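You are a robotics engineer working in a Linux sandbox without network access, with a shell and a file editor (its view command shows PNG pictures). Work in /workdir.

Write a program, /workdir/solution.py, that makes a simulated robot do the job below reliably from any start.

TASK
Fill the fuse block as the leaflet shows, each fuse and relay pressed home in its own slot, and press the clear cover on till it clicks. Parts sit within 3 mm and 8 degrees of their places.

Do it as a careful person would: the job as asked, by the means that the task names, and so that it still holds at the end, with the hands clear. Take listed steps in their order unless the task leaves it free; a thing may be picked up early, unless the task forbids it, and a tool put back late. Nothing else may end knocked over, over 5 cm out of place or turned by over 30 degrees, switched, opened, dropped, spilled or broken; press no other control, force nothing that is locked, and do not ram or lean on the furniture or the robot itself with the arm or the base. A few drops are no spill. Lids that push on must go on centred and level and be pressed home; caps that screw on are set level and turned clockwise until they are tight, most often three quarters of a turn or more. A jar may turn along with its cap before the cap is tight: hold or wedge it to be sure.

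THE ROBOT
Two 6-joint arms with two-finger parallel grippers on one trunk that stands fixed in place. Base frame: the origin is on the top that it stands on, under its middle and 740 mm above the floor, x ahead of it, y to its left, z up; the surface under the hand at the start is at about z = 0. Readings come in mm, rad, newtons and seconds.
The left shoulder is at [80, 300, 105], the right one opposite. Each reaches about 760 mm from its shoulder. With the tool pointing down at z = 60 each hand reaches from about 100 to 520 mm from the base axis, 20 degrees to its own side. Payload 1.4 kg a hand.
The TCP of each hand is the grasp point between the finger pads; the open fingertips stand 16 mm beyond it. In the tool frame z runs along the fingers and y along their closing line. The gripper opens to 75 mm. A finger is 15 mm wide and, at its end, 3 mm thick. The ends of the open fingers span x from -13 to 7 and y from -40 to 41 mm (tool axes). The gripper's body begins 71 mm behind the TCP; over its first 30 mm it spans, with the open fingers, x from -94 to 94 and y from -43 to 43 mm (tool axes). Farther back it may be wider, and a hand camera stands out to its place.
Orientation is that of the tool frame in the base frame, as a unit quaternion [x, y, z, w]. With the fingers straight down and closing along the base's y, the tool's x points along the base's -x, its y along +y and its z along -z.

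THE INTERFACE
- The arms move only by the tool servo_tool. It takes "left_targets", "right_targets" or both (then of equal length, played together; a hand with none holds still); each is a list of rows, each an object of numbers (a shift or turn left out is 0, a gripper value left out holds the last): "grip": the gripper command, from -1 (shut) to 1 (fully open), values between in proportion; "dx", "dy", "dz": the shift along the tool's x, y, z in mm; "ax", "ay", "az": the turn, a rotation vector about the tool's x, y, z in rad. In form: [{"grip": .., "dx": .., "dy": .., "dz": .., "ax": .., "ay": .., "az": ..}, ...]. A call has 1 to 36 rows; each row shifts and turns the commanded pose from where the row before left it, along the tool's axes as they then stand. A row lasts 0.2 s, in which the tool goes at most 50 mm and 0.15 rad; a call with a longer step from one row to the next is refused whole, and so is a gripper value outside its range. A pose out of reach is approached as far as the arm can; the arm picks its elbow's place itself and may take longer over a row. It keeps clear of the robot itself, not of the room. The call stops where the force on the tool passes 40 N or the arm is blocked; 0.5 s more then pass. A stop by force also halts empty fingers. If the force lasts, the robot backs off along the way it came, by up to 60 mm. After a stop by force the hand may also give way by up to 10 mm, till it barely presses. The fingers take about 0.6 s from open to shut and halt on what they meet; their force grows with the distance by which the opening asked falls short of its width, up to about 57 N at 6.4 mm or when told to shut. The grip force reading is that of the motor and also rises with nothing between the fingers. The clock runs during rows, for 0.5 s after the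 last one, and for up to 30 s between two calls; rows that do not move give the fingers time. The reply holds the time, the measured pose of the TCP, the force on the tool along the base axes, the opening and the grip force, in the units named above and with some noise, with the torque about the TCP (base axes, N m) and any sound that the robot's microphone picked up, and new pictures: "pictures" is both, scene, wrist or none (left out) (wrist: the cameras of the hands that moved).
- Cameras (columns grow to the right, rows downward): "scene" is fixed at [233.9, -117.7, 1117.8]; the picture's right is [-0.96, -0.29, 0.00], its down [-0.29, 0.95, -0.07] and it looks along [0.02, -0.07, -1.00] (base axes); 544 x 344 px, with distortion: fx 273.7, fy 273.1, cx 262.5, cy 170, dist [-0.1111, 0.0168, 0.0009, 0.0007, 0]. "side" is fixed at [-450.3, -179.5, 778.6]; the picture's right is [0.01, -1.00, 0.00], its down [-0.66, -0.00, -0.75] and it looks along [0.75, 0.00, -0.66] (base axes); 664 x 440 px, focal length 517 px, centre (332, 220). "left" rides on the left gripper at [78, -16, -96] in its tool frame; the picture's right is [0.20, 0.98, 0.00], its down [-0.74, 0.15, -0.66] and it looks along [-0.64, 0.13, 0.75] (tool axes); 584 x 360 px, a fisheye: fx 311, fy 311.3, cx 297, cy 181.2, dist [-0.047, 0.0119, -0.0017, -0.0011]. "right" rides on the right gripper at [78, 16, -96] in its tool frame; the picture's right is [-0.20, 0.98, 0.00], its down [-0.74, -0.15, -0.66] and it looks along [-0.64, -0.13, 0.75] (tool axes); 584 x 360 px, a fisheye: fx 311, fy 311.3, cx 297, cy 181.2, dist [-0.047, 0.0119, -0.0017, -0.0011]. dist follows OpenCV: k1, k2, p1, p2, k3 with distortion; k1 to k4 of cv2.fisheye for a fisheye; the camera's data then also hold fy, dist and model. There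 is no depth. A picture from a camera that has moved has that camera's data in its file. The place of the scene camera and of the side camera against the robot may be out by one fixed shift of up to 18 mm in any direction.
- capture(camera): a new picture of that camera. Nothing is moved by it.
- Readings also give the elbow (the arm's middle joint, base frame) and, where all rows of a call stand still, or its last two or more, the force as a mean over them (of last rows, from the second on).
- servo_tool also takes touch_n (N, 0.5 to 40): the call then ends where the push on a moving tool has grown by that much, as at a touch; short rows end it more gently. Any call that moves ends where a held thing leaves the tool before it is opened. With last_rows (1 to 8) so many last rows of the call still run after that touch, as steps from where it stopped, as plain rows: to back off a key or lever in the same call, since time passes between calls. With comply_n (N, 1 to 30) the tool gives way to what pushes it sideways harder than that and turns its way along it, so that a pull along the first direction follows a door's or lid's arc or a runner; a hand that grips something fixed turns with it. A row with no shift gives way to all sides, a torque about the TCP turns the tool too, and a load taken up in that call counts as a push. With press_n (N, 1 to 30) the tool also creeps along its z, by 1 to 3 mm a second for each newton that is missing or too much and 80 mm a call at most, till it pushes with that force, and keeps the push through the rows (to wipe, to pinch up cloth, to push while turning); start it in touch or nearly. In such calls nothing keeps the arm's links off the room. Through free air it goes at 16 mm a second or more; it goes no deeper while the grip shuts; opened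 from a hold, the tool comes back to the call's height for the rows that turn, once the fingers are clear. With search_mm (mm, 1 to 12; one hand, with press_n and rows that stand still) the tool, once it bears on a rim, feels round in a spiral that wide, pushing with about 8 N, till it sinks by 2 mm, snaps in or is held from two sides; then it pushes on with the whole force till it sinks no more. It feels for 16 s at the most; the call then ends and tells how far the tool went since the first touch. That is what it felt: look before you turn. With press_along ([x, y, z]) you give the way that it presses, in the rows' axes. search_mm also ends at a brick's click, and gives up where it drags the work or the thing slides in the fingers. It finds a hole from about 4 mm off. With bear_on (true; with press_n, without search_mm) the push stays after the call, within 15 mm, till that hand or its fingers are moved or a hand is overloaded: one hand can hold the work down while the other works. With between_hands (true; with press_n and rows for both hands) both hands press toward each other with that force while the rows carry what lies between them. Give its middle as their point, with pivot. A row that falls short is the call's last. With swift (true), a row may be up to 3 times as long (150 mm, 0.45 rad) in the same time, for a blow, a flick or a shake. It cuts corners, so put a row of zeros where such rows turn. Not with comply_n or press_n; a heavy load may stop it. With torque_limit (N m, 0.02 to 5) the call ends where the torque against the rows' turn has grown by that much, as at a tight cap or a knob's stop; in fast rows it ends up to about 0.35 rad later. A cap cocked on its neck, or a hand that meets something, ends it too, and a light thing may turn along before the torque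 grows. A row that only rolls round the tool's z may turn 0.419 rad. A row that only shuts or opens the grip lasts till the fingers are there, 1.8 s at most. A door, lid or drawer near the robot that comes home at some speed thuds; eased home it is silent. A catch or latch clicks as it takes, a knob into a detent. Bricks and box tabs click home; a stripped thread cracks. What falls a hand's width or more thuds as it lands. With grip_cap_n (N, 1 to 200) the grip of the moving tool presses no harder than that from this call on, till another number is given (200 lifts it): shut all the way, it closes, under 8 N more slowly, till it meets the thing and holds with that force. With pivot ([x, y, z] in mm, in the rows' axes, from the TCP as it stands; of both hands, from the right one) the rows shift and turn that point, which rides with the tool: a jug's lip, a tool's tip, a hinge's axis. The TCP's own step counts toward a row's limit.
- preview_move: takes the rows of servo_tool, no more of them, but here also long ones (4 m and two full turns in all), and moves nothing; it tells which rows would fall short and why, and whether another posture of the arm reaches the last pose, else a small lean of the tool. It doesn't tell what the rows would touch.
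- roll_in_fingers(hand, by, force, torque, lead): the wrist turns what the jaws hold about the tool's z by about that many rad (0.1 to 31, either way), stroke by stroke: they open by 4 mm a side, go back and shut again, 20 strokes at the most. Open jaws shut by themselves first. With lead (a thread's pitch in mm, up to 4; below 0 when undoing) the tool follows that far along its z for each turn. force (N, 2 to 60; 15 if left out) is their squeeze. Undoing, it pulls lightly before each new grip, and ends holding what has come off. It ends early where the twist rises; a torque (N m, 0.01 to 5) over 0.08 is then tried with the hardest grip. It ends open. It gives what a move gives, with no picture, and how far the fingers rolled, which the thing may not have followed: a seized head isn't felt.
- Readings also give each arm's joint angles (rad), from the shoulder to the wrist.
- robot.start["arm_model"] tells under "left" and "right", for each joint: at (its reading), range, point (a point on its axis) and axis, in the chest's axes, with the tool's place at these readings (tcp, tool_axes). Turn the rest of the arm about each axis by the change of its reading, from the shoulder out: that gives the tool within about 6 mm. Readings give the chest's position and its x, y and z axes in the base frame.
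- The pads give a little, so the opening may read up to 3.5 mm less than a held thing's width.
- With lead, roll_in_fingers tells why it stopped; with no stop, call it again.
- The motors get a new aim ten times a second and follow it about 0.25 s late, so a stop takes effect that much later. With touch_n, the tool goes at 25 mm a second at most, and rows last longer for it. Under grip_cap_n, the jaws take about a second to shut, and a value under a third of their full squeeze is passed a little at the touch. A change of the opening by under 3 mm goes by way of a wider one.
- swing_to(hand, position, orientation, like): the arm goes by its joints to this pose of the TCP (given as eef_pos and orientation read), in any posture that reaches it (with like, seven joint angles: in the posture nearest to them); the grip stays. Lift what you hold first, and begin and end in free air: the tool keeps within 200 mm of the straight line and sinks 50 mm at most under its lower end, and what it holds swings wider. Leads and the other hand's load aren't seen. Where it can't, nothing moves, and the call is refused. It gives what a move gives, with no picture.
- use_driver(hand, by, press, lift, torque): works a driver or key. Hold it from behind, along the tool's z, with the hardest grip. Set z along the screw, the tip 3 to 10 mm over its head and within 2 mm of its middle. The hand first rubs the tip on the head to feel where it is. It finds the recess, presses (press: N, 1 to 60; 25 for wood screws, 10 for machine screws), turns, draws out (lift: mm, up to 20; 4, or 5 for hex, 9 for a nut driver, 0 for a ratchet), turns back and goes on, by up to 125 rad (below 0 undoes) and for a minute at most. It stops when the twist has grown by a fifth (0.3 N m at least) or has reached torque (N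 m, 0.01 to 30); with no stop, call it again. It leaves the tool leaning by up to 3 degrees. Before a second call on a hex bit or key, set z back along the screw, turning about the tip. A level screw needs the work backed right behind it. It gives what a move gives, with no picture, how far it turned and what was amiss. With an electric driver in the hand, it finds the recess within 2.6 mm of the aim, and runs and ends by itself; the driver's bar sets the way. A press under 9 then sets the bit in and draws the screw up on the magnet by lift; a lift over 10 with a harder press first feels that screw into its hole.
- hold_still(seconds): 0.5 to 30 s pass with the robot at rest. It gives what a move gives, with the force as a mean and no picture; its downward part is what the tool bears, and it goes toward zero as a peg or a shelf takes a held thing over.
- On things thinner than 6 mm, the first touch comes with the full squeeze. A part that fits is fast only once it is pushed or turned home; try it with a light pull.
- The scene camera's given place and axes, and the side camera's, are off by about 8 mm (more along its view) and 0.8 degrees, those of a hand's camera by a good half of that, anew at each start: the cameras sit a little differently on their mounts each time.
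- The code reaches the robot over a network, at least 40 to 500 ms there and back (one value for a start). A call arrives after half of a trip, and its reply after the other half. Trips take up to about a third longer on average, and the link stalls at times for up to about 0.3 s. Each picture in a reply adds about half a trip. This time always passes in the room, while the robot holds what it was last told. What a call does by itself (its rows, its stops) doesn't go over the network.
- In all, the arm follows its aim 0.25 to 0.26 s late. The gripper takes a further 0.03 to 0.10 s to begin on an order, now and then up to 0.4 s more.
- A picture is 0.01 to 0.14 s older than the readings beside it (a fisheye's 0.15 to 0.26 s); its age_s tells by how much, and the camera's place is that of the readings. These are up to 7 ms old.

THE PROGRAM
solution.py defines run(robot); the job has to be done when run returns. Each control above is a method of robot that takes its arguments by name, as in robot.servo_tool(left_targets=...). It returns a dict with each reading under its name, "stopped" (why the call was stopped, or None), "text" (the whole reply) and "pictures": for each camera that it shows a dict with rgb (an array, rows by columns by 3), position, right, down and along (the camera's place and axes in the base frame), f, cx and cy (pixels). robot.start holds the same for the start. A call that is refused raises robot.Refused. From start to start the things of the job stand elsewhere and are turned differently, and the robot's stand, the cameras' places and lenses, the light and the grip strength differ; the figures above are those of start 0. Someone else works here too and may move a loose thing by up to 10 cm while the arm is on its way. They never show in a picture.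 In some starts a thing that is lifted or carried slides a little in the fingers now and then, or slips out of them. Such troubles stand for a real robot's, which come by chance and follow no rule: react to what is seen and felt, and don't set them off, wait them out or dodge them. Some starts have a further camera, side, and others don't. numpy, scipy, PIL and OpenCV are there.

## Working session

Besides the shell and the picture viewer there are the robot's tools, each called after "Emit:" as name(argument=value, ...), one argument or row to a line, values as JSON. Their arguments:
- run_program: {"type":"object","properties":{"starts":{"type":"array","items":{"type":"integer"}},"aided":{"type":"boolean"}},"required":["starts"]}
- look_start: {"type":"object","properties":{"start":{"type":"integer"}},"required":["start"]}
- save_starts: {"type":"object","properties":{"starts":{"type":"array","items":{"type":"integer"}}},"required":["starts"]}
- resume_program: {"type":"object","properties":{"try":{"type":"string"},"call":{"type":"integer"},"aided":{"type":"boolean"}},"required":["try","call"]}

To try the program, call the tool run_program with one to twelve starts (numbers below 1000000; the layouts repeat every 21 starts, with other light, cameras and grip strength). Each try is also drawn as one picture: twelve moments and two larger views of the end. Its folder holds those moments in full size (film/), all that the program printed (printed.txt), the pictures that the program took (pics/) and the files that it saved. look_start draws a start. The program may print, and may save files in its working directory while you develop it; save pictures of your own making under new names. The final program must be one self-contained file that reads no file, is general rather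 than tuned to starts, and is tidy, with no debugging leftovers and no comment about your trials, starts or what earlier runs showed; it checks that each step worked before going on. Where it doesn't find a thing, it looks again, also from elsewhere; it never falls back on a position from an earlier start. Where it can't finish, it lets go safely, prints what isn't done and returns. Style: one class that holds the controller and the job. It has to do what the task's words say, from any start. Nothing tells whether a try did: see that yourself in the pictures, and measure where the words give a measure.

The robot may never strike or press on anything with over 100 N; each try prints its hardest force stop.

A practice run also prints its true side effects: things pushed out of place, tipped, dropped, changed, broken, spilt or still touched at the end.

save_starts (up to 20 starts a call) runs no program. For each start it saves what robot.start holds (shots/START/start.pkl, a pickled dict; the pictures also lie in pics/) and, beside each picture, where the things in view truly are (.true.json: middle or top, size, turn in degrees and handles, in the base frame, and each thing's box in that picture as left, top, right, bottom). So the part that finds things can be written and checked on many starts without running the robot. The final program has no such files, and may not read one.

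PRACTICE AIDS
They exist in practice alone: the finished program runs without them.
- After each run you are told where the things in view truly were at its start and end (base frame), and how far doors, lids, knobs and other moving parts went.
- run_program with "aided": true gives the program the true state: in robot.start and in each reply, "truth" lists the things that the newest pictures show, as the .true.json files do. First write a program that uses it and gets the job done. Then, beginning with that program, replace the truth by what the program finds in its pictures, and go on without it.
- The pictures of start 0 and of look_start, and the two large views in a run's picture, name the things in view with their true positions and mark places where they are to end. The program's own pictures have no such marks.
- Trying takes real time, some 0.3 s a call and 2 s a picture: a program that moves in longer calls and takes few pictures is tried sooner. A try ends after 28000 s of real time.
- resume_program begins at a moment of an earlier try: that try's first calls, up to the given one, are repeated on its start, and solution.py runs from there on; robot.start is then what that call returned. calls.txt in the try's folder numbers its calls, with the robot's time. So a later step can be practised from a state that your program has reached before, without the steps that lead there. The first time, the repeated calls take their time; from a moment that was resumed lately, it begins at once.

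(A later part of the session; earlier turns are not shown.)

```bash
cd /workdir; cat src/a_head* src/b_motion*
```

```text
"""Fills the fuse block as its leaflet shows and presses the clear cover on.

Lengths are in mm and angles in rad; a pose is a 4 x 4 matrix in the base frame.
"""
import re
from itertools import product
from types import SimpleNamespace as Record

import cv2
import numpy as np
from scipy.optimize import least_squares
from scipy.spatial.transform import Rotation

DEG = np.pi / 180
X, Y, Z = np.eye(3)

# The arms: joint ranges and link lengths.
LOWER = np.array([-2.5, -1.535, 0.035, -1.535, -1.535, -2.059])
UPPER = np.array([2.5, 2.059, 3.054, 1.535, 1.535, 2.059])
LINKS = np.array([[0, 0, 0], [20, 0, 0], [0, 0, 264], [-60, 0, 245], [0, 0, 74], [0, 0, 0]], float)
AXES = (2, 1, 1, 1, 0, 2)
WRIST_TO_TCP = np.array([44, 0, 166.3])
BACKLASH = 0.13 * DEG
SIDEWAYS = np.array([1.2, 0, 0, 0, 1.2, 1.2]) * DEG
STIFFNESS = np.array([80e3, 80e3, 80e3, 10e3, 10e3, 10e3])  # N mm per rad
USUAL_LAG = np.array([-0.4, -0.15, 0.35, -0.2, -0.3, -0.4]) * DEG

# The gripper, in the tool frame.
FULL_OPENING = 75.0
TIP = np.array([1.0, 0, 16])
FINGER_PROFILE = (  # z, x of the back edge, thickness; the front edge is straight
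    (16, -4, 3), (10, -8, 4), (4, -13, 5), (-6, -22, 7), (-16, -32, 11), (-26, -43, 15), (-36, -54, 19),
    (-48, -75, 23), (-56, -98, 25), (-70, -98, 25))
FINGER_FRONT, FINGER_WIDTH = 6.5, 15

# The block, in a frame on the middle of its face: x along the rows, y toward the relays.
FACE_Z, LEDGE_Z, PLATE_Z = 44.0, 32.0, 10.0
FACE_SIZE, BODY_SIZE, PLATE_SIZE = (189, 118), (198, 128), (260, 148)
BENCH_LOW, BENCH_HIGH = np.array([-650, -370]), np.array([650, 400])  # a wall stands at its far edge
SEARCH_SIZE, BENCH_SIZE, CELL = (1080, 560), (1260, 720), 3
LEAFLET_SIZE, LEAN = (420, 297), 27 * DEG
PLAN = (  # the leaflet's steps in order: kind, colour and place of each part
    ("small", "red", -70, -41), ("small", "blue", -35, -41), ("small", "yellow", 0, -41),
    ("small", "blue", 35, -41), ("small", "red", 70, -41),
    ("maxi", "green", -58, -10), ("maxi", "orange", 0, -10), ("maxi", "green", 58, -10),
    ("relay", "white", -58, 35), ("relay", "grey", 0, 35), ("relay", "grey", 58, 35))
SOCKETS = {  # printed pad, and its slots as x, y, width, depth
    "small": ((23.4, 9.6), ((-4.67, 0, 5.8, 1.4), (4.67, 0, 5.8, 1.4))),
    "maxi": ((33.2, 13.3), ((-8.2, 0, 8.5, 1.4), (8.2, 0, 8.5, 1.4))),
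    "relay": ((32, 32), ((0, 8.5, 6.7, 1.4), (0, -8.35, 1.4, 6.7), (-8.4, 0, 1.4, 6.7), (8.4, 0, 1.4, 6.7)))}
MAP_SCALE, MAP_SIZE = 3, (220, 150)
MAT = np.array([81.0, 115, 93])

# The parts, in a frame under the middle of the body: x along the width, z toward the top.
# The cover's handle counts as its body.
BODIES = {"small": (19.1, 5.1, 12.4), "maxi": (29.2, 8.9, 21.6), "relay": (28, 28, 27), "cover": (58.6, 13.2, 17.4)}
BLADE_LENGTHS = {"small": 6.6, "maxi": 12.7, "relay": 11, "cover": 12}
LID = (197, 127, 48)
STRIPE = np.linspace((-9, -10.5, 27), (9, -10.5, 27), 10)
PRESSES = (12, 20, 28, 36)
LATCH_SOUNDS = {"snap": True, "click": True, "pop": False}
MOST_TRIES = 12
PECKS = ((0, 0), (0, 2.2), (0, -2.2), (2.2, 0), (-2.2, 0), (0, 4.4), (0, -4.4))
HOLDERS = ((200, 92, 18), (200, 56, 18))
HUES = {"red": 2, "orange": 23, "yellow": 46, "green": 136, "blue": 219}


def turn(vector):
    """The rotation matrix of a rotation vector."""
    return cv2.Rodrigues(np.asarray(vector, float))[0]


def turn_vector(matrix):
    return Rotation.from_matrix(matrix[:3, :3]).as_rotvec()


def pose(place=(0, 0, 0), axes=None):
    result = np.eye(4)
    result[:3, 3] = place
    if axes is not None:
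        result[:3, :3] = axes
    return result


def nudge(values):
    """The pose of a shift and a rotation vector."""
    return pose(values[:3], turn(values[3:6]))


def difference(a, b):
    """Shift and rotation vector that lead from pose a to pose b, in the axes of a."""
    step = inverse(a) @ b
    return np.r_[step[:3, 3], turn_vector(step)]


def inverse(frame):
    return pose(-frame[:3, 3] @ frame[:3, :3], frame[:3, :3].T)


def apply(frame, points):
    return np.asarray(points, float) @ frame[:3, :3].T + frame[:3, 3]


def shifted(frame, shift):
    return pose(frame[:3, 3] + shift, frame[:3, :3])


def turned(frame, axes, middle):
    """A frame turned in its own axes about one of its points."""
    return frame @ pose(middle - axes @ middle, axes)


def unit(vector):
    return vector / np.maximum(np.linalg.norm(vector, axis=-1, keepdims=True), 1e-9)


def heading(vector):
    return np.arctan2(vector[1], vector[0])


def raising(up):
    """The least rotation that makes a direction point up."""
    return turn(unit(np.cross(up, Z)) * np.arccos(np.clip(unit(up)[2], -1, 1)))


def levelled(axes):
    """The nearest axes with which a box lies flat on a face."""
    up = axes[:, np.abs(axes[2]).argmax()]
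    return raising(up * np.sign(up[2])) @ axes


def downward(yaw, pitch=0.0, roll=0.0):
    """Tool axes with the fingers down, the camera looking along yaw and the tips pitched that way."""
    return turn(Z * yaw) @ turn(-Y * pitch) @ turn(X * roll) @ np.diag([-1.0, 1, -1])


def chain(stand, joints):
    """The frames of the six joints and of the tool."""
    frames, place, axes = [], stand[:3, 3], stand[:3, :3]
    for link, axis, angle in zip(LINKS, AXES, joints):
        place = place + axes @ link
        axes = axes @ turn(np.eye(3)[axis] * angle)
        frames.append(pose(place, axes))
    return frames + [pose(place + axes @ WRIST_TO_TCP, axes)]


def sag(joints):
    """How far the joints give under the arm's own weight."""
    upper, fore, hand = np.cumsum(joints[1:4])
    wrist = np.sin(hand) * (0.83 + 0.52 * np.cos(joints[4]))
    elbow = wrist + 4.4 * np.sin(fore) - 1.4 * np.cos(fore)
    shoulder = elbow + 7.8 * np.sin(upper)
    return DEG * np.array([0, 0.05 * shoulder, 0.1 * elbow, 0.35 * wrist, 0.31 * np.sin(joints[4]) * np.cos(hand), 0])


def solve_joints(stand, tool):
    """The joint angles that put the tool at a pose, or None where it is too far."""
    tool = inverse(stand) @ tool
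    wrist = apply(tool, -WRIST_TO_TCP)
    swing = heading(wrist)
    local = turn(-Z * swing) @ tool[:3, :3]
    pitch = np.arctan2(local[0, 2], local[2, 2]) % (2 * np.pi)
    out = np.hypot(wrist[0], wrist[1]) - LINKS[1, 0] - LINKS[4, 2] * np.sin(pitch)
    up = wrist[2] - LINKS[4, 2] * np.cos(pitch)
    upper, fore = LINKS[2, 2], np.linalg.norm(LINKS[3])
    cosine = (out ** 2 + up ** 2 - upper ** 2 - fore ** 2) / (2 * upper * fore)
    if abs(cosine) > 1:
        return None
    bend = np.arccos(cosine)
    shoulder = np.arctan2(out, up) - np.arctan2(fore * np.sin(bend), upper + fore * cosine)
    elbow = bend + np.arctan2(-LINKS[3, 0], LINKS[3, 2])
    return np.array([swing, shoulder, elbow, pitch - shoulder - elbow,
                     -np.arcsin(np.clip(local[1, 2], -1, 1)), np.arctan2(local[1, 0], local[1, 1])])


def slopes(function, values, step=1e-4):
    """The Jacobian of a function, by differences."""
    here = function(values)
    return np.stack([(function(values + step * e) - here) / step for e in np.eye(len(values))], -1)


def project(view, points, camera=None):
    """The pixels at which a view shows points."""
    camera = view.pose if camera is None else camera
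    local = (np.asarray(points, float) - camera[:3, 3]) @ camera[:3, :3]
    x, y, z, k = local[..., 0], local[..., 1], local[..., 2], view.dist
    if view.fisheye:
        radius = np.hypot(x, y) + 1e-9
        angle = np.minimum(np.arctan2(radius, z), 1.5)
        square = angle * angle
        scale = angle * (1 + square * (k[0] + square * (k[1] + square * (k[2] + square * k[3])))) / radius
        a, b = x * scale, y * scale
    else:
        a, b = x / np.maximum(z, 1), y / np.maximum(z, 1)
        square = np.minimum(a * a + b * b, 2.5)
        scale = 1 + square * (k[0] + square * (k[1] + square * k[4]))
        a, b = (a * scale + 2 * k[2] * a * b + k[3] * (square + 2 * a * a),
                b * scale + 2 * k[3] * a * b + k[2] * (square + 2 * b * b))
    return np.stack([a, b], -1) * view.focal + view.centre


def rays(view, pixels):
    """The directions in which a view sees pixels."""
    flat = (np.asarray(pixels, float) - view.centre) / view.focal
    bent = np.linalg.norm(flat, axis=-1) + 1e-9
    true, k = bent, view.dist
    for _ in range(10):
        square = true * true
        true = bent / (1 + square * (k[0] + square * (k[1] + square * (k[2] + square * k[3]) * view.fisheye)))
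    angle = true if view.fisheye else np.arctan(true)
    local = np.concatenate([flat * (np.sin(angle) / bent)[..., None], np.cos(angle)[..., None]], -1)
    return local @ view.pose[:3, :3].T


def sample(image, pixels, outside=0.0):
    """An image's values at fractional pixels."""
    flat = np.asarray(pixels, np.float32).reshape(-1, 2)
    spots = np.resize(flat, (len(flat) // 256 + 1, 256, 2))
    values = cv2.remap(image, spots, None, cv2.INTER_LINEAR, borderValue=(outside,) * 4)
    return values.reshape((-1,) + image.shape[2:])[:len(flat)].reshape(np.shape(pixels)[:-1] + image.shape[2:])


def grid(size, scale):
    """The points of a level raster around the origin; rows run along y and columns along x."""
    x, y = ((np.arange(round(s * scale)) + 0.5) / scale - s / 2 for s in size)
    return np.stack(np.broadcast_arrays(x[None], y[:, None], 0.0), -1)


def best_match(image, template):
    """Score and fractional offset from the image's middle at which a template fits best."""
    scores = np.nan_to_num(cv2.matchTemplate(image, template, cv2.TM_CCOEFF_NORMED))
    _, score, _, (column, row) = cv2.minMaxLoc(scores)
    offset = np.array([column, row]) - (np.array(scores.shape[::-1]) - 1) / 2
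    for axis, (line, at) in enumerate(((scores[row], column), (scores[:, column], row))):
        if not 0 < at < len(line) - 1:
            return 0.0, offset
        offset[axis] += (line[at - 1] - line[at + 1]) / min(2 * (line[at - 1] - 2 * line[at] + line[at + 1]), -1e-9)
    return score, offset


def corners(low, high):
    return np.array(list(product(*zip(low, high))), float)


def box(size, foot=(0, 0, 0)):
    """The two corners of a box that stands on a point."""
    return np.array([(-0.5, -0.5, 0), (0.5, 0.5, 1)]) * size + foot


def solid(frame, low, high):
    """An obstacle: the box between two corners in a frame."""
    low, high = np.array(low, float), np.array(high, float)
    return inverse(frame @ pose((low + high) / 2)), (high - low) / 2


def distance_to_solids(points, solids):
    result = np.full(len(points), np.inf)
    for to_box, half in solids:
        beyond = np.abs(apply(to_box, points)) - half
        result = np.minimum(result, np.linalg.norm(np.maximum(beyond, 0), axis=1) + np.minimum(beyond.max(1), 0))
    return result


def distance_to_rod(points, start, end):
    along = np.clip((points - start) @ (end - start) / ((end - start) @ (end - start)), 0, 1)
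    return np.linalg.norm(points - start - along[:, None] * (end - start), axis=1)


def make_shape(boxes, spacing=1.5):
    """A thing made of boxes, the first being its body, with points along their edges."""
    boxes, edges = np.array(boxes, float), []
    for index, (low, high) in enumerate(boxes):
        for along, first, second in product(range(3), (0, 1), (0, 1)):
            length = high[along] - low[along] - 2.4
            for place in np.linspace(1.2, 1.2 + length, 2 + int(length / spacing)) if length > 0 else ():
                a, b = (along + 1) % 3, (along + 2) % 3
                point = low + np.eye(3)[along] * place
                point[a], point[b] = boxes[index, first, a], boxes[index, second, b]
                edges.append((point, np.eye(3)[along], np.eye(3)[a] * (2 * first - 1), np.eye(3)[b] * (2 * second - 1),
                              np.full(3, index)))
    points, ways, first, second, index = np.array(edges).transpose(1, 0, 2)
    keep = (index[:, 0] == 0) | (points[:, 2] != 0)
    return Record(boxes=boxes, points=points[keep], ways=ways[keep], faces=np.stack([first, second], 1)[keep],
                  on_body=index[keep, 0] == 0, middle=boxes[0].mean(0), size=np.ptp(boxes[0], axis=0),
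                  corners=np.vstack([corners(*box) for box in boxes]))


def part_shape(kind):
    if kind == "cover":
        return make_shape([box(BODIES[kind]), box(LID, (0, 0, -LID[2]))])
    length = BLADE_LENGTHS[kind]
    return make_shape([box(BODIES[kind])] + [box((wide - 0.6, deep - 0.6, length), (x, y, -length))
                                             for x, y, wide, deep in SOCKETS[kind][1]])


def hidden_by(boxes, points, eye):
    """Which points lie behind one of the boxes, seen from the eye."""
    way = eye - points
    way = np.where(np.abs(way) < 1e-6, 1e-6, way)[:, None]
    low, high = (boxes[:, 0] + 0.05 - points[:, None]) / way, (boxes[:, 1] - 0.05 - points[:, None]) / way
    return (np.maximum(np.minimum(low, high).max(-1), 0) < np.minimum(np.maximum(low, high).min(-1), 1)).any(-1)


def ramp(values, low, high):
    return np.clip((values - low) / (high - low), 0, 1)


def slant(frame):
    """How far a tool's fingers are from pointing straight down."""
    return np.arccos(np.clip(-frame[2, 2], -1, 1))


def box_orientations(step=10 * DEG):
    """Axes in which a box can lie, evenly spread: first those flat on a face, then all others."""
    flat = [turn(Z * yaw) @ turn(axis * np.pi / 2) for axis in (0 * X, X, Y) for yaw in np.arange(0, np.pi, step / 2)]
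    spread = Rotation.random(round(8 * np.pi ** 2 / step ** 3), random_state=0)
    return np.vstack([flat, spread[np.abs(spread.as_quat()).argmax(1) == 3].as_matrix()]), len(flat)


def finger_edges():
    """Points along the edges of one finger, with its pad at y = 0."""
    z, back, thickness = np.array(FINGER_PROFILE[::-1], float).T
    levels = np.r_[np.arange(16, -14, -3), np.arange(-14, -48, -4), -48, -50, -52, -54, -56, -70]
    backs, thick = np.minimum(np.interp(levels, z, back), -FINGER_WIDTH / 2), np.interp(levels, z, thickness)
    points = [np.c_[backs, share * thick, levels] for share in (0, 0.5, 1)]
    points += [np.c_[np.full(len(levels), FINGER_FRONT), share * thick, levels] for share in (0, 1)]
    return np.vstack(points + [TIP, TIP + thick[0] * Y])


FINGER = finger_edges()
FINGER_END = FINGER[FINGER[:, 2] > 3] * (1, 0, 1)
ORIENTATIONS, FLAT_COUNT = box_orientations()
SHAPES = {kind: part_shape(kind) for kind in BODIES}
BARE_BODIES = {kind: make_shape([box(size)]) for kind, size in BODIES.items()}
RIM = np.vstack([np.linspace((-0.3, 0.5, 0), (0.3, 0.5, 0), 4) @ turn(Z * quarter * np.pi / 2) for quarter in range(4)])
FLIPS = [np.eye(3), turn(X * np.pi)]
CUBE_TURNS = FLIPS + [turn(sign * axis * np.pi / 2) for axis in (X, Y) for sign in (1, -1)]


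class Setback(Exception):
    """A step did not work."""


class FuseBlockJob:
    """The controller of both arms, and the job that they do."""

    def __init__(self, robot):
        self.robot = robot
        self.reply = robot.start
        self.random = np.random.default_rng(0)
        self.arms = [self.make_arm(name, sign) for name, sign in (("right", 1), ("left", -1))]
< truncated lines 352-366 >
...ed=np.array([-sign * 1.95, -0.4, 1.7, 1.3, 0, 0]))
        arm.command, arm.joints = self.read_joints(arm), self.read_joints(arm)
        arm.mount = inverse(self.nominal(arm, arm.command)) @ self.make_view(self.reply["pictures"][name]).pose
        return arm

    def read_joints(self, arm):
        """The joint readings, with both arms counted alike and sharpened by the finer reading of the TCP."""
        read = self.reply[arm.name + "_joint angles"]
        joints = np.array([arm.sign * read[0], read[1], read[3], read[4],
                           arm.sign * (read[5] - np.pi / 2), arm.sign * read[6]])
        lever = slopes(lambda values: self.nominal(arm, values)[:3, 3], joints)
        missing = self.reply[arm.name + "_eef_pos"] - self.nominal(arm, joints)[:3, 3]
        return joints + lever.T @ np.linalg.solve(lever @ lever.T + 1e4 * np.eye(3), missing)

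    def take_reply(self, arm, reply, path=()):
        """Notes where the joints are now; the first one trails its motor on the side that it came from."""
        self.reply = reply
        for sound in re.findall(r"\w+", " ".join(re.findall(r"heard:(.*)", reply["text"]))):
            self.latched = LATCH_SOUNDS.get(sound, self.latched)
        read, swing = self.read_joints(arm), arm.joints[0]
        for angle in [joints[0] for joints in path if abs(joints[0] - read[0]) > 0.015] + [read[0]]:
            swing = np.clip(swing, angle - BACKLASH, angle + BACKLASH)
        arm.joints = np.r_[swing, read[1:]]

    @staticmethod
    def nominal(arm, joints):
        """The pose of the tool as the robot itself reckons it."""
        return chain(pose(arm.base), joints)[-1]

    @staticmethod
    def frames(arm, joints):
        return chain(arm.stand, joints + arm.offsets + sag(joints))

    def tool(self, arm, joints=None):
        """The true pose of the tool."""
        return self.frames(arm, arm.joints if joints is None else joints)[-1]

    def camera(self, arm, joints=None):
        return self.tool(arm, joints) @ arm.mount @ nudge(arm.mount_error)

    @staticmethod
    def joints_for(arm, tool, spare=0.04):
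        """The joint readings at which the tool truly has a pose, or None if it is out of reach."""
        joints = solve_joints(arm.stand, tool)
        if joints is None:
            return None
        joints = joints - arm.offsets
        joints = joints - sag(joints)
        inside = (joints > LOWER + spare).all() and (joints < UPPER - spare).all() and joints[2] > 0.33 + 8 * min(spare, 0.04)
        return joints if inside else None

    def posture(self, arm, tool):
        joints = self.joints_for(arm, tool, 0.0)
        if joints is None:
            raise Setback("a pose is out of reach")
        return joints

    def width(self, arm):
        return self.reply[arm.name + "_width"]

    # ---- Keeping clear ----

    @staticmethod
    def hand_points(arm, opening):
        """Points on the outside of the gripper and its camera, in the tool frame."""
        finger = FINGER + opening / 2 * Y
        body = [(x, y, z) for x in np.linspace(-92, 8, 5) for y in np.linspace(-43, 43, 7) for z in (-68, -95)]
        stalk = np.linspace((-10, 0, -105), arm.mount[:3, 3], 5)
        housing = apply(arm.mount, corners((-13, -13, -22), (13, 13, 3)))
        return np.vstack([finger, finger * (1, -1, 1), body, stalk, housing])

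    @staticmethod
    def link_balls(frames):
        """Balls that hold the arm's links, from the elbow to the gripper's motor: middles and radii."""
        forearm = apply(frames[2], np.linspace((-60, 0, 0), (-60, 0, 245), 6))
        wrist = np.vstack([frames[3][:3, 3], apply(frames[3], [(-45, 0, 74), (0, 0, 74)]),
                           apply(frames[5], [(0, 0, 30), (0, 0, 60)])])
        return np.vstack([forearm, wrist]), np.r_[np.full(6, 42), 42, 38, 38, 32, 32]

    def gaps(self, arm, joints, solids, hand):
        """How far each point of the arm stays from the solids and from the rest of the robot."""
        frames = self.frames(arm, joints)
        balls, radii = self.link_balls(frames)
        points = np.vstack([apply(frames[-1], hand), balls])
        radii = np.r_[np.zeros(len(hand)), radii]
        gaps = np.minimum(distance_to_rod(points, 0 * Z, 1200 * Z) - 40, distance_to_rod(points, 0 * Z, 60 * Z) - 52)
        for other in self.arms:
            post = distance_to_rod(points, other.base * (1, 1, 0), other.base) - 57
            if other is arm:
                post = np.minimum(post, distance_to_rod(points, frames[1][:3, 3], frames[2][:3, 3]) - 38)
                post[len(hand):len(hand) + 7] = np.inf
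            else:
                theirs = self.frames(other, other.command if arm is self.busy else other.parked)
                spine = [frame[:3, 3] for frame in theirs[1:4]] + [apply(theirs[-1], (0, 0, -50))]
                for start, end, radius in zip(spine, spine[1:], (50, 80, 115)):
                    post = np.minimum(post, distance_to_rod(points, start, end) - radius)
            gaps = np.minimum(gaps, post)
        return np.minimum(gaps - self.shyness, distance_to_solids(points, solids)) - radii

    def room(self, arm, joints, solids, hand):
        return self.gaps(arm, joints, solids, hand).min()

    def furniture(self):
        """The solids that the arm passes over on its way, taken tall enough for any part on them."""
        solids = [solid(pose(), (-2000, -2000, -100), (2000, 2000, 40 if self.cover else 60))]
        solids.append(solid(self.block, (-100, -65, -FACE_Z), (100, 65, 30)))
        if self.cover and not self.cover.carried:
            solids.append(solid(self.cover.frame, (-105, -70, -LID[2]), (105, 70, 20)))
        return solids + self.backdrop()

    def backdrop(self):
        """The solids of the leaflet and of the wall behind it."""
        board = self.leaflet @ pose(axes=turn(-X * LEAN))
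        return [solid(board, (-220, -2, -10), (220, 175, 305)),
                solid(self.block, (-2000, BENCH_HIGH[1], -100), (2000, 900, 2000))]

    # ---- Moving ----

    def send(self, arm, path, still=0, **options):
        """Plays joint readings as rows of the tool, in as many calls as it takes; False if it was stopped."""
        frames = [self.nominal(arm, joints) for joints in [arm.command] + list(path)]
        rows = [dict(zip(("dx", "dy", "dz", "ax", "ay", "az"), map(float, difference(a, b))))
                for a, b in zip(frames, frames[1:])] + [{"dx": 0.0} for _ in range(still)]
        rows[0]["grip"] = 2 * arm.opening / FULL_OPENING - 1
        pictures = options.pop("pictures", "none")
        for first in range(0, len(rows), 36):
            last = first + 36 >= len(rows)
            reply = self.robot.servo_tool(**{arm.name + "_targets": rows[first:first + 36]},
                                          pictures=pictures if last else "none", **options)
            self.take_reply(arm, reply, path[first:first + 36])
            if reply["stopped"]:
                arm.command, arm.adrift = arm.joints, True
                return False
            short = re.search(r"out of reach.*?row (\d+)", reply["text"])
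            if short and len(path):
                # The robot keeps clear of itself by more than was thought, and has dropped the remaining rows.
                row = min(first + int(short[1]), len(path))
                arm.command, arm.adrift = np.mean([arm.command, *path][row - 1:row + 1], 0), True
                self.shyness = min(self.shyness + 6, 24)
                return False
        if len(path):
            arm.command = path[-1]
        return True

    def in_steps(self, arm, start, goal, stride=30.0, twist=0.13):
        """The joint readings on the straight way between two postures, a row apart."""
        count = 1
        while True:
            path = np.linspace(start, goal, count + 1)
            frames = [self.nominal(arm, joints) for joints in path]
            steps = np.array([difference(a, b) for a, b in zip(frames, frames[1:])])
            excess = max(np.linalg.norm(steps[:, :3], axis=1).max() / stride,
                         np.linalg.norm(steps[:, 3:], axis=1).max() / twist)
            if excess <= 1:
                return list(path[1:])
            count = int(count * excess) + 1

    def way_out(self, arm, joints, solids, hand, margin):
        """Postures that lead away from all that is near, until the arm is a margin clear; None if it is hemmed in."""
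        def crowding(values):
            return np.log(np.exp(-self.gaps(arm, values, solids, hand) / 6).sum(keepdims=True))

        stops = [joints]
        while self.room(arm, stops[-1], solids, hand) < margin:
            if len(stops) > 20:
                return None
            step = -0.05 * unit(slopes(crowding, stops[-1], 0.01)[0] * (1, 1, 1, 1, 0.5, 0.5))
            stops.append(np.clip(stops[-1] + step, LOWER + 0.02, UPPER - 0.02))
        return stops

    def route(self, arm, goal, margin):
        """Postures that lead to the goal in free air, or None: straight, over a rise, or along random trees."""
        solids = self.furniture()
        hand = np.vstack([self.hand_points(arm, max(arm.opening, self.width(arm))), arm.load])
        first, last = (self.way_out(arm, joints, solids, hand, margin + 4) for joints in (arm.command, goal))
        if first is None or last is None:
            return None

        def free(start, end):
            between = self.random.permutation(np.linspace(start, end, 2 + int(np.abs(end - start).max() / 0.04)))
            return all(self.room(arm, joints, solids, hand) >= margin for joints in between)

        def raised(joints):
            return np.clip(joints + (0, -0.14, 0, 0.04, 0, 0), LOWER + 0.05, UPPER - 0.05)

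        start, end = first.pop(), last.pop()
        for stops in ([start, end], [start, raised((start + end) / 2), end], [start, raised(start), raised(end), end]):
            if all(free(a, b) for a, b in zip(stops, stops[1:])):
                return first + stops + last[::-1]
        trees = ([[start]], [[end]])
        for attempt in range(600):
            tree, other = trees[attempt % 2], trees[1 - attempt % 2]
            aim = self.random.uniform((-2.4, -1.0, 0.6, 0.2, -0.9, -1.9), (2.4, 0.8, 2.5, 1.5, 0.9, 1.9))
            branch = min(tree, key=lambda stops: np.linalg.norm((stops[-1] - aim)[:5]))
            new = branch[-1] + unit(aim - branch[-1]) * self.random.uniform(0.15, 0.7)
            if not (LOWER < new).all() or not (new < UPPER).all() or not free(branch[-1], new):
                continue
            tree.append(branch + [new])
            meeting = min(other, key=lambda stops: np.linalg.norm((stops[-1] - new)[:5]))
            if free(new, meeting[-1]):
                stops = (tree[-1] + meeting[::-1])[::1 - 2 * (attempt % 2)]
                first.append(stops.pop(0))
                while stops:
                    stops = stops[next((i for i in range(len(stops) - 1, 0, -1) if free(first[-1], stops[i])), 0):]
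                    first.append(stops.pop(0))
                return first + last[::-1]
        return None

    def restate_command(self, arm):
        """Sets the commanded pose anew, since a stop leaves it unknown by some millimetres."""
        tool = self.nominal(arm, arm.command)
        try:
            self.take_reply(arm, self.robot.swing_to(
                hand=arm.name, position=tool[:3, 3].tolist(), orientation=Rotation.from_matrix(tool[:3, :3]).as_quat().tolist(),
                like=[float(angle) for angle in self.reply[arm.name + "_joint angles"]]))
            arm.adrift = False
        except self.robot.Refused:
            pass

    def travel(self, arm, goal, **options):
        """Takes the arm through free air to a posture."""
        if arm.adrift:
            self.restate_command(arm)
        stops = self.route(arm, goal, 35) or self.route(arm, goal, 20) or self.route(arm, goal, 8)
        if stops is None:
            raise Setback("there is no clear way")
        path = [joints for a, b in zip(stops, stops[1:]) for joints in self.in_steps(arm, a, b)]
        if not self.send(arm, path, **options):
            raise Setback("the arm was stopped on its way")

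    def glide(self, arm, goal, stride=15.0, lag=False, **options):
        """Takes the tool in a straight line to a pose, aiming off by its lag if asked; False if it was stopped."""
        start = self.tool(arm, arm.command)
        step = difference(start, self.tool(arm, self.posture(arm, goal) + arm.lag) if lag else goal)
        count = int(max(np.linalg.norm(step[:3]) / stride, np.linalg.norm(step[3:]) / 0.1)) + 1
        return self.send(arm, [self.posture(arm, start @ nudge(step * (i + 1) / count)) for i in range(count)], **options)

    def move_by(self, arm, shift, stride=4.0, **options):
        """Shifts the commanded pose in a straight line; False if the arm was stopped."""
        return self.glide(arm, shifted(self.tool(arm, arm.command), shift), stride, **options)

    def rise(self, arm, height):
        """Takes the tool straight up, by as much of a height as is within reach."""
        tool = self.tool(arm, arm.command)
        for share in (1, 0.7, 0.4):
            if self.joints_for(arm, shifted(tool, share * height * Z), 0) is not None:
                self.move_by(arm, share * height * Z, 10)
                return

    def set_opening(self, arm, opening, **options):
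        arm.opening = float(np.clip(opening, 0, FULL_OPENING))
        self.send(arm, [], still=2, **options)

    def shut(self, arm):
        """Shuts a hand in one go, which leaves a standing fuse no time to topple."""
        arm.opening = 0.0
        self.take_reply(arm, self.robot.servo_tool(**{arm.name + "_targets": [{"grip": -1.0}] * 2}))

    def settle(self, arm, goal, tolerance, tries=3):
        """Brings the tool to a pose by the same short way down, again and again, aiming off by what it missed."""
        target, near, above = (self.posture(arm, shifted(goal, height * Z)) for height in (0, 7, 14))
        for attempt in range(tries):
            path = self.in_steps(arm, arm.command, near + arm.lag, 15) if attempt else []
            path += self.in_steps(arm, (path or [arm.command])[-1], above + SIDEWAYS + arm.lag, 15)
            path += list(np.array([(above + SIDEWAYS + near) / 2, near, (near + target) / 2, target]) + arm.lag)
            if not self.send(arm, path, still=1):
                raise Setback("the arm was stopped on its way")
            miss = apply(self.tool(arm), TIP) - apply(goal, TIP)
            self.trace('miss', miss)
            if np.linalg.norm(miss * (1, 1, 0.5)) < tolerance * (1 + 0.3 * attempt):
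                return
            arm.lag = np.clip(arm.lag + (0.8 if attempt == 0 else 0.5) * (target - arm.joints), -0.04, 0.04)
        if np.linalg.norm(miss) > 7:
            arm.lag, arm.adrift = USUAL_LAG.copy(), True
            raise Setback("the hand does not get to its place")
```

```bash
cd /workdir; sed -n 1,26p src/b_motion.py; cat src/c_calib.py src/d_scene.py
```

```text
class FuseBlockJob:
    """The controller of both arms, and the job that they do."""

    def __init__(self, robot):
        self.robot = robot
        self.reply = robot.start
        self.random = np.random.default_rng(0)
        self.arms = [self.make_arm(name, sign) for name, sign in (("right", 1), ("left", -1))]
        self.worker = self.helper = self.busy = None
        self.block = self.leaflet = self.cover = None
        self.holders, self.parts, self.latched, self.shyness = [], [], False, 0
        self.slots = [Record(kind=kind, colour=colour, place=pose((x, y, 0)), part=None, tries=0) for kind, colour, x, y in PLAN]
        self.slots.append(Record(kind="cover", colour="black", place=pose((LEDGE_Z + LID[2] - FACE_Z) * Z), part=None, tries=0))
        self.face, self.face_patches = self.draw_face()

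    # ---- The arms' state ----

    def make_arm(self, name, sign):
        model = self.reply["arm_model"][name]
        base = np.array([*np.round(model["point"][0][:2], -1), round(self.reply["chest position"][2])])
        arm = Record(name=name, sign=sign, base=base, stand=pose(base), offsets=np.zeros(6), mount_error=np.zeros(6),
                     stand_error=np.zeros(5), lag=USUAL_LAG.copy(), opening=FULL_OPENING, load=np.zeros((0, 3)),
                     sightings=[], calibrated=False, adrift=False, parked=np.array([-sign * 1.95, -0.4, 1.7, 1.3, 0, 0]))
        arm.command, arm.joints = self.read_joints(arm), self.read_joints(arm)
        arm.mount = inverse(self.nominal(arm, arm.command)) @ self.make_view(self.reply["pictures"][name]).pose
        return arm
    # ---- Pictures ----

    @staticmethod
    def make_view(picture):
        left, _, right = np.linalg.svd(np.stack([picture[key] for key in ("right", "down", "along")], 1))
        rgb = np.asarray(picture["rgb"], np.float32)
        return Record(rgb=rgb, grey=cv2.cvtColor(rgb, cv2.COLOR_RGB2GRAY),
                      pose=pose(picture["position"], left @ right),
                      focal=np.array([picture["f"], picture.get("fy", picture["f"])]),
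                      centre=np.array([picture["cx"], picture["cy"]]),
                      dist=np.r_[picture.get("dist", ()), np.zeros(5)], fisheye=picture.get("model") == "fisheye",
                      arm=None, free=np.ones(rgb.shape[:2], np.float32), paints={}, maps={})

    def look(self, arm):
        """A view from a hand's camera, taken at rest, with its true pose and the gripper masked out."""
        self.send(arm, [], still=1, pictures="wrist")
        view = self.make_view(self.reply["pictures"][arm.name])
        view.arm, view.joints, view.opening = arm, arm.joints, self.width(arm)
        view.pose = self.camera(arm, view.joints)
        self.mask_gripper(view)
        self.balance(view, self.block)
        return view

    def mask_gripper(self, view):
        arm = view.arm
        camera = arm.mount @ nudge(arm.mount_error)
        hidden = np.zeros(view.grey.shape, np.uint8)
        pieces = [np.array([(x, side * (view.opening / 2 + y), z) for z, back, thickness in pair
                            for x in (back, FINGER_FRONT) for y in (-0.5, thickness)])
                  for side in (-1, 1) for pair in zip(FINGER_PROFILE, FINGER_PROFILE[1:])]
        pieces += [corners((-98, y, -95), (9, y + 13, -55)) for y in range(-65, 65, 13)]
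        for piece in pieces:
            cv2.fillConvexPoly(hidden, cv2.convexHull(np.round(project(view, piece, camera)).astype(np.int32)), 1)
        reach = 3 if arm.calibrated else 41
        lit = cv2.circle(np.zeros_like(hidden), np.round(view.centre).astype(int), round(view.focal[0]), 1, -1)
        view.free = (lit > cv2.dilate(hidden, np.ones((reach, reach), np.uint8))).astype(np.float32)

    def viewpoint(self, arm, target, distance, axes, up=0.25):
        """The posture that shows a target from a distance, `up` rad from the picture's middle, or None."""
        sight = axes @ arm.mount[:3, :3] @ (0, -np.sin(up), np.cos(up))
        joints = self.joints_for(arm, pose(target - distance * sight - axes @ arm.mount[:3, 3], axes), 0.06)
        if joints is None or sight[2] > -0.4:
            return None
        hand = np.vstack([self.hand_points(arm, FULL_OPENING), arm.load])
        return joints if self.room(arm, joints, self.furniture(), hand) > (12 if arm.calibrated else 35) else None

    # ---- The block, and calibrating the arms on it ----

    @staticmethod
    def draw_face():
        """The block's face as its sockets are printed, and the patches of it that can be matched."""
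        points = grid(MAP_SIZE, 4 * MAP_SCALE)
        face, patches = np.full(points.shape[:2], 22, np.float32), []

        def paint(x, y, width, depth, grey):
            face[np.ix_(np.abs(points[:, 0, 1] - y) < depth / 2, np.abs(points[0, :, 0] - x) < width / 2)] = grey

        for kind, _, x, y in PLAN:
            (width, depth), slots = SOCKETS[kind]
            paint(x, y, width, depth, 60)
            for dx, dy, wide, deep in slots:
                paint(x + dx, y + dy, wide + 2.4, deep + 2.4, 130)
                paint(x + dx, y + dy, wide, deep, 19)
            if kind == "relay":
                paint(x, y - 14.4, 22.2, 2.2, 175)
            patches.append((x, y + 1.5, width + 6, depth + 3))
        face = cv2.resize(face, None, fx=0.25, fy=0.25, interpolation=cv2.INTER_AREA)
        return cv2.GaussianBlur(face, (0, 0), 1.5), patches

    def learn_labels(self, views):
        """Adds the printed labels to the face, so that it is known with the sockets filled."""
        points = apply(self.block, grid(MAP_SIZE, MAP_SCALE))
        total, weights = self.face * 1e-9, 1e-9
        for view in views:
            pixels = project(view, points, self.block @ view.in_block)
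            sight = apply(self.block, view.in_block[:3, 3]) - points
            distance = np.linalg.norm(sight, axis=-1)
            weight = (sample(view.free, pixels) > 0.999) * (sight[..., 2] / distance * (150 / distance) ** 2) ** 3
            total, weights = total + weight * sample(view.grey, pixels), weights + weight
        self.face = (total / weights).astype(np.float32)
        self.face_patches += [(x + dx, y - SOCKETS[kind][0][1] / 2 - 4.7, 15, 9)
                              for kind, _, x, y in PLAN for dx in (-7.5, 7.5)]

    def search_block(self, view, middle, reach, yaws):
        """Score and pose of the best match of the whole block within reach of a place."""
        scale = 0.5
        points = grid(PLATE_SIZE, scale)
        template = np.zeros(points.shape[:2], np.float32)
        inside = (np.abs(points[..., :2]) < np.array(FACE_SIZE) / 2).all(-1)
        face = cv2.GaussianBlur(self.face, (0, 0), 4)
        template[inside] = sample(face, (points[inside][:, :2] + np.array(MAP_SIZE) / 2) * MAP_SCALE)
        for kind, _, x, y in PLAN:
            template[(np.abs(points[..., :2] - (x, y - SOCKETS[kind][0][1] / 2 - 5, )) < (13, 2.5)).all(-1)] = 100
        template[~inside] = 80
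        template = cv2.GaussianBlur(template, (0, 0), 1)[4:-4, 13:-13]
        area = grid(np.array(template.shape[::-1]) / scale + 2 * reach, scale)
        best = (-1.0, None)
        for yaw in yaws:
            frame = pose((*middle[:2], FACE_Z), turn(Z * yaw))
            pixels = project(view, apply(frame, area))
            image, free = sample(view.grey, pixels), sample(view.free, pixels)
            level = np.percentile(image[free > 0.5], 60) if free.max() > 0.5 else 1
            image = np.where(free > 0.5, np.minimum(image, 1.3 * level), 0.5 * level).astype(np.float32)
            score, offset = best_match(cv2.GaussianBlur(image, (0, 0), 0.7), template)
            if score > best[0]:
                best = (score, frame @ pose((*offset / scale, 0)))
        return best

    def match_patch(self, view, camera, patch, reach):
        """How well a patch of the face shows near its place, for a camera's pose in the block's frame, and its pixel."""
        middle = np.r_[patch[:2], 0]
        points = grid(patch[2:], MAP_SCALE) + middle
        template = sample(self.face, (points[..., :2] + np.array(MAP_SIZE) / 2) * MAP_SCALE - 0.5)
        window = grid((np.array(template.shape[::-1]) + 2 * round(reach * MAP_SCALE)) / MAP_SCALE, MAP_SCALE)
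        score, offset = best_match(sample(view.grey, project(view, window + middle, camera)), template)
        shift = np.r_[offset / MAP_SCALE, 0]
        free = sample(view.free, project(view, points[::3, ::3] + shift, camera)).min() > 0.5
        return score * free, project(view, middle + shift, camera)

    def sight_block(self, view, block, reaches, doubt):
        """Fits the camera's pose in the block's frame to the printed face; False if too little of it shows.

        doubt tells by how many mm the camera may be from where it is thought to be.
        """
        camera = thought = inverse(block) @ view.pose
        usual = doubt * np.repeat((1, 0.005), 3)
        for reach in reaches:
            points, pixels = [], []
            for patch in self.face_patches:
                score, pixel = self.match_patch(view, camera, patch, reach)
                if score > 0.7:
                    points.append((*patch[:2], 0))
                    pixels.append(pixel)
            if len(points) < 4 or np.linalg.svd(points - np.mean(points, 0))[1][1] < min(doubt - 5, 15):
                return False

            def misses(values):
                return np.r_[(project(view, points, thought @ nudge(values)) - pixels).ravel(), 0.2 * values / usual]

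            fit = least_squares(misses, difference(thought, camera), loss="cauchy", f_scale=0.5, x_scale=usual)
            camera = thought @ nudge(fit.x)
        if np.median(np.abs(fit.fun[:-6])) > 0.3:
            return False
        view.patches = len(points)
        view.in_block, view.spread = camera, 0.2 ** 2 * np.linalg.inv(fit.jac.T @ fit.jac)
        return True

    def seen_block(self, view, block):
        """The block's pose as a view shows it, which takes up what the calibration missed; else the pose given."""
        return view.pose @ inverse(view.in_block) if self.sight_block(view, block, (5, 1.5), 1.5) else block

    def find_fingertips(self, arm):
        """The open fingertips, in the tool frame and as pixels: their edges are in all the sightings."""
        lens, camera = arm.sightings[0], arm.mount @ nudge(arm.mount_error)
        slope = [np.linalg.norm(np.gradient(view.rgb, axis=(0, 1)), axis=(0, 3)) for view in arm.sightings]
        image = np.mean([np.sqrt(each) for each in slope], 0) ** 2
        tips = []
        for side in (-1, 1):
            mark = np.array([FINGER_FRONT, side * FULL_OPENING / 2, 16])
            pixel = project(lens, mark, camera)
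            outline = np.array([(x, side * (FULL_OPENING / 2 + y), z) for z, back, thickness in FINGER_PROFILE[:4]
                                for x in (back, FINGER_FRONT) for y in (0, thickness - 1)])
            hull = cv2.convexHull(np.round((project(lens, outline, camera) - pixel + (20, 10)) * 4 - 0.5).astype(np.int32))
            template = cv2.polylines(np.zeros((160, 160), np.float32), [hull], True, 1.0, 3)
            template = cv2.GaussianBlur(cv2.resize(template, (40, 40), interpolation=cv2.INTER_AREA), (0, 0), 0.9)
            window = sample(image, pixel + (0, 10) + grid((110, 110), 1)[..., :2])
            score, offset = best_match(window, template)
            if score > 0.5:
                tips.append((mark, pixel + offset))
        return tips

    def adjust(self, arm, tips=()):
        """Fits the arm's stand, joint zeros and camera mount to its sightings; the worker also places the block."""
        block, leads = self.block, arm is self.worker
        usual = np.r_[np.array([100, 100, 0.2]) * (1 if leads else 1e-6), np.array([0.4, 0.7, 0.7, 1.5, 1.5, 2.5]) * DEG,
                      np.full(3, 4.0), np.full(3, 0.6 * DEG), np.full(2, 1e-4 if leads else 12), 3, DEG, DEG]
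        weights = []
        for view in arm.sightings:
            here = self.camera(arm, view.joints)
            play = slopes(lambda joints: difference(here, self.camera(arm, joints)), view.joints)
            play = play * DEG * np.array([0.06, 0.04, 0.04, 0.06, 0.05, 0.06])
            weights.append(np.linalg.cholesky(np.linalg.inv(view.spread + play @ play.T)).T)

        def misses(scaled):
            place, arm.offsets, arm.mount_error, arm.stand_error = np.split(scaled * usual, (3, 9, 15))
            self.block = block @ pose((*place[:2], 0), turn(Z * place[2]))
            arm.stand = pose(arm.base) @ nudge(np.r_[arm.stand_error, 0])
            result = [weight @ difference(self.camera(arm, view.joints), self.block @ view.in_block)
                      for view, weight in zip(arm.sightings, weights)]
            result += [(project(arm.sightings[0], mark, arm.mount @ nudge(arm.mount_error)) - pixel) / 0.5
                       for mark, pixel in tips]
            return np.concatenate(result + [scaled])

        start = np.r_[np.zeros(3), arm.offsets, arm.mount_error, arm.stand_error] / usual
        fit = least_squares(misses, start, loss="soft_l1", f_scale=2.0, max_nfev=30)
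        return np.sqrt(np.mean(misses(fit.x) ** 2))

    def calibration_posture(self, arm, used):
        """The posture showing the block that differs most from those used so far."""
        options = []
        outward = heading(self.block[:3, 3] - arm.base)
        for _ in range(1500):
            axes = downward(outward + self.random.uniform(-2.0, 2.0), self.random.uniform(-0.5, 0.7),
                            self.random.uniform(-0.7, 0.7))
            joints = self.viewpoint(arm, self.block[:3, 3], self.random.uniform(170, 330), axes, 0.3)
            if joints is not None and apply(inverse(self.block), self.camera(arm, joints)[:3, 3])[2] > 120:
                options.append(joints)
            if len(options) == 40:
                break
        if not options:
            raise Setback("the %s hand cannot look at the block" % arm.name)
        if not used:
            return min(options, key=lambda joints: self.camera(arm, joints)[2, 2] + abs(joints[5]) / 3)
        return max(options, key=lambda joints: np.linalg.norm((used - joints) * (2, 2, 2, 2, 1.5, 0.8), axis=1).min())

    def calibrate(self, arm, wanted=10):
        """Looks at the block from many sides, to learn where the hand truly is for what its joints read."""
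        self.set_opening(arm, FULL_OPENING)
        used = []
        for _ in range(3 * wanted):
            used.append(self.calibration_posture(arm, used))
            try:
                self.travel(arm, used[-1], still=1)
            except Setback:
                continue
            view = self.look(arm)
            yaw = heading(self.block[:, 0])
            wide = len(arm.sightings) < 2
            _, block = self.search_block(view, self.block[:3, 3], 70 if wide else 20,
                                         yaw + DEG * (np.arange(-9, 10, 1.5) if wide else np.arange(-2, 3, 2)))
            if not self.sight_block(view, block, (7, 3, 1.5), 30):
                continue
            arm.sightings.append(view)
            tips = self.find_fingertips(arm) if len(arm.sightings) >= 4 else ()
            arm.calibrated = self.adjust(arm, tips) < 2 and len(tips) == 2
            if arm.calibrated and len(arm.sightings) >= wanted:
                return
        if not arm.calibrated:
            raise Setback("the %s hand could not be calibrated on the block" % arm.name)

    # ---- The table ----

    @staticmethod
    def balance(view, frame):
        """Adds to a view its colours as they would be with the mat at its usual green."""
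        points = apply(frame, grid((900, 700), 0.1) * (1, 1, 0)) * (1, 1, 0)
        pixels = project(view, points)
        colours = sample(view.rgb, pixels)[sample(view.free, pixels) > 0.99]
        tints = np.log(colours[:, ::2] + 2) - np.log(colours[:, 1:2] + 2)
        green = (tints[:, 0] < -0.2) & (tints[:, 1] < -0.08) & (colours[:, 1] > 25)
        mat = np.median(colours[green], 0) if green.sum() > 30 else MAT
        view.colours = view.rgb * (MAT / mat).astype(np.float32)
        tint = np.log(view.colours[..., ::2] + 4) - np.log(view.colours[..., 1:2] + 4)
        view.off_mat = np.linalg.norm(tint - np.log((MAT[::2] + 4) / (MAT[1] + 4)), axis=-1).astype(np.float32)

    def find_leaflet(self, views, middle, stages):
        """The middle of the leaflet's lower edge: where white board rises from the mat.

        Each stage gives the size of the area to search, the step and the turns to try.
        """
        images = [cv2.GaussianBlur(((view.off_mat > 0.2) * (view.colours.min(-1) > MAT[1]) * np.float32(1)
                                    - (view.off_mat < 0.15)) * view.free, (0, 0), 1) for view in views]
        slope, half = np.array([0, np.sin(LEAN), np.cos(LEAN)]), LEAFLET_SIZE[0] / 2
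        row, column = np.linspace(-200, 200, 21)[:, None] * X, np.linspace(10, 130, 9)[:, None] * slope
        for size, step, yaws in stages:
            points = np.vstack([row + step * slope, column - (half - step) * X, column + (half - step) * X,
                                row - step * Y, column - (half + step) * X, column + (half + step) * X])
            signs, places, options = np.repeat((1, -1), len(points) // 2), grid(size, 1 / step).reshape(-1, 3), []
            for yaw in yaws:
                spots = apply(middle, places[:, None] + points @ turn(Z * yaw * DEG).T)
                scores = sum(sample(image, project(view, spots)) @ signs for view, image in zip(views, images))
                options.append((scores.max(), yaw, places[scores.argmax()]))
            _, yaw, place = max(options, key=lambda option: option[0])
            middle = middle @ pose(place, turn(Z * yaw * DEG))
        return middle
```

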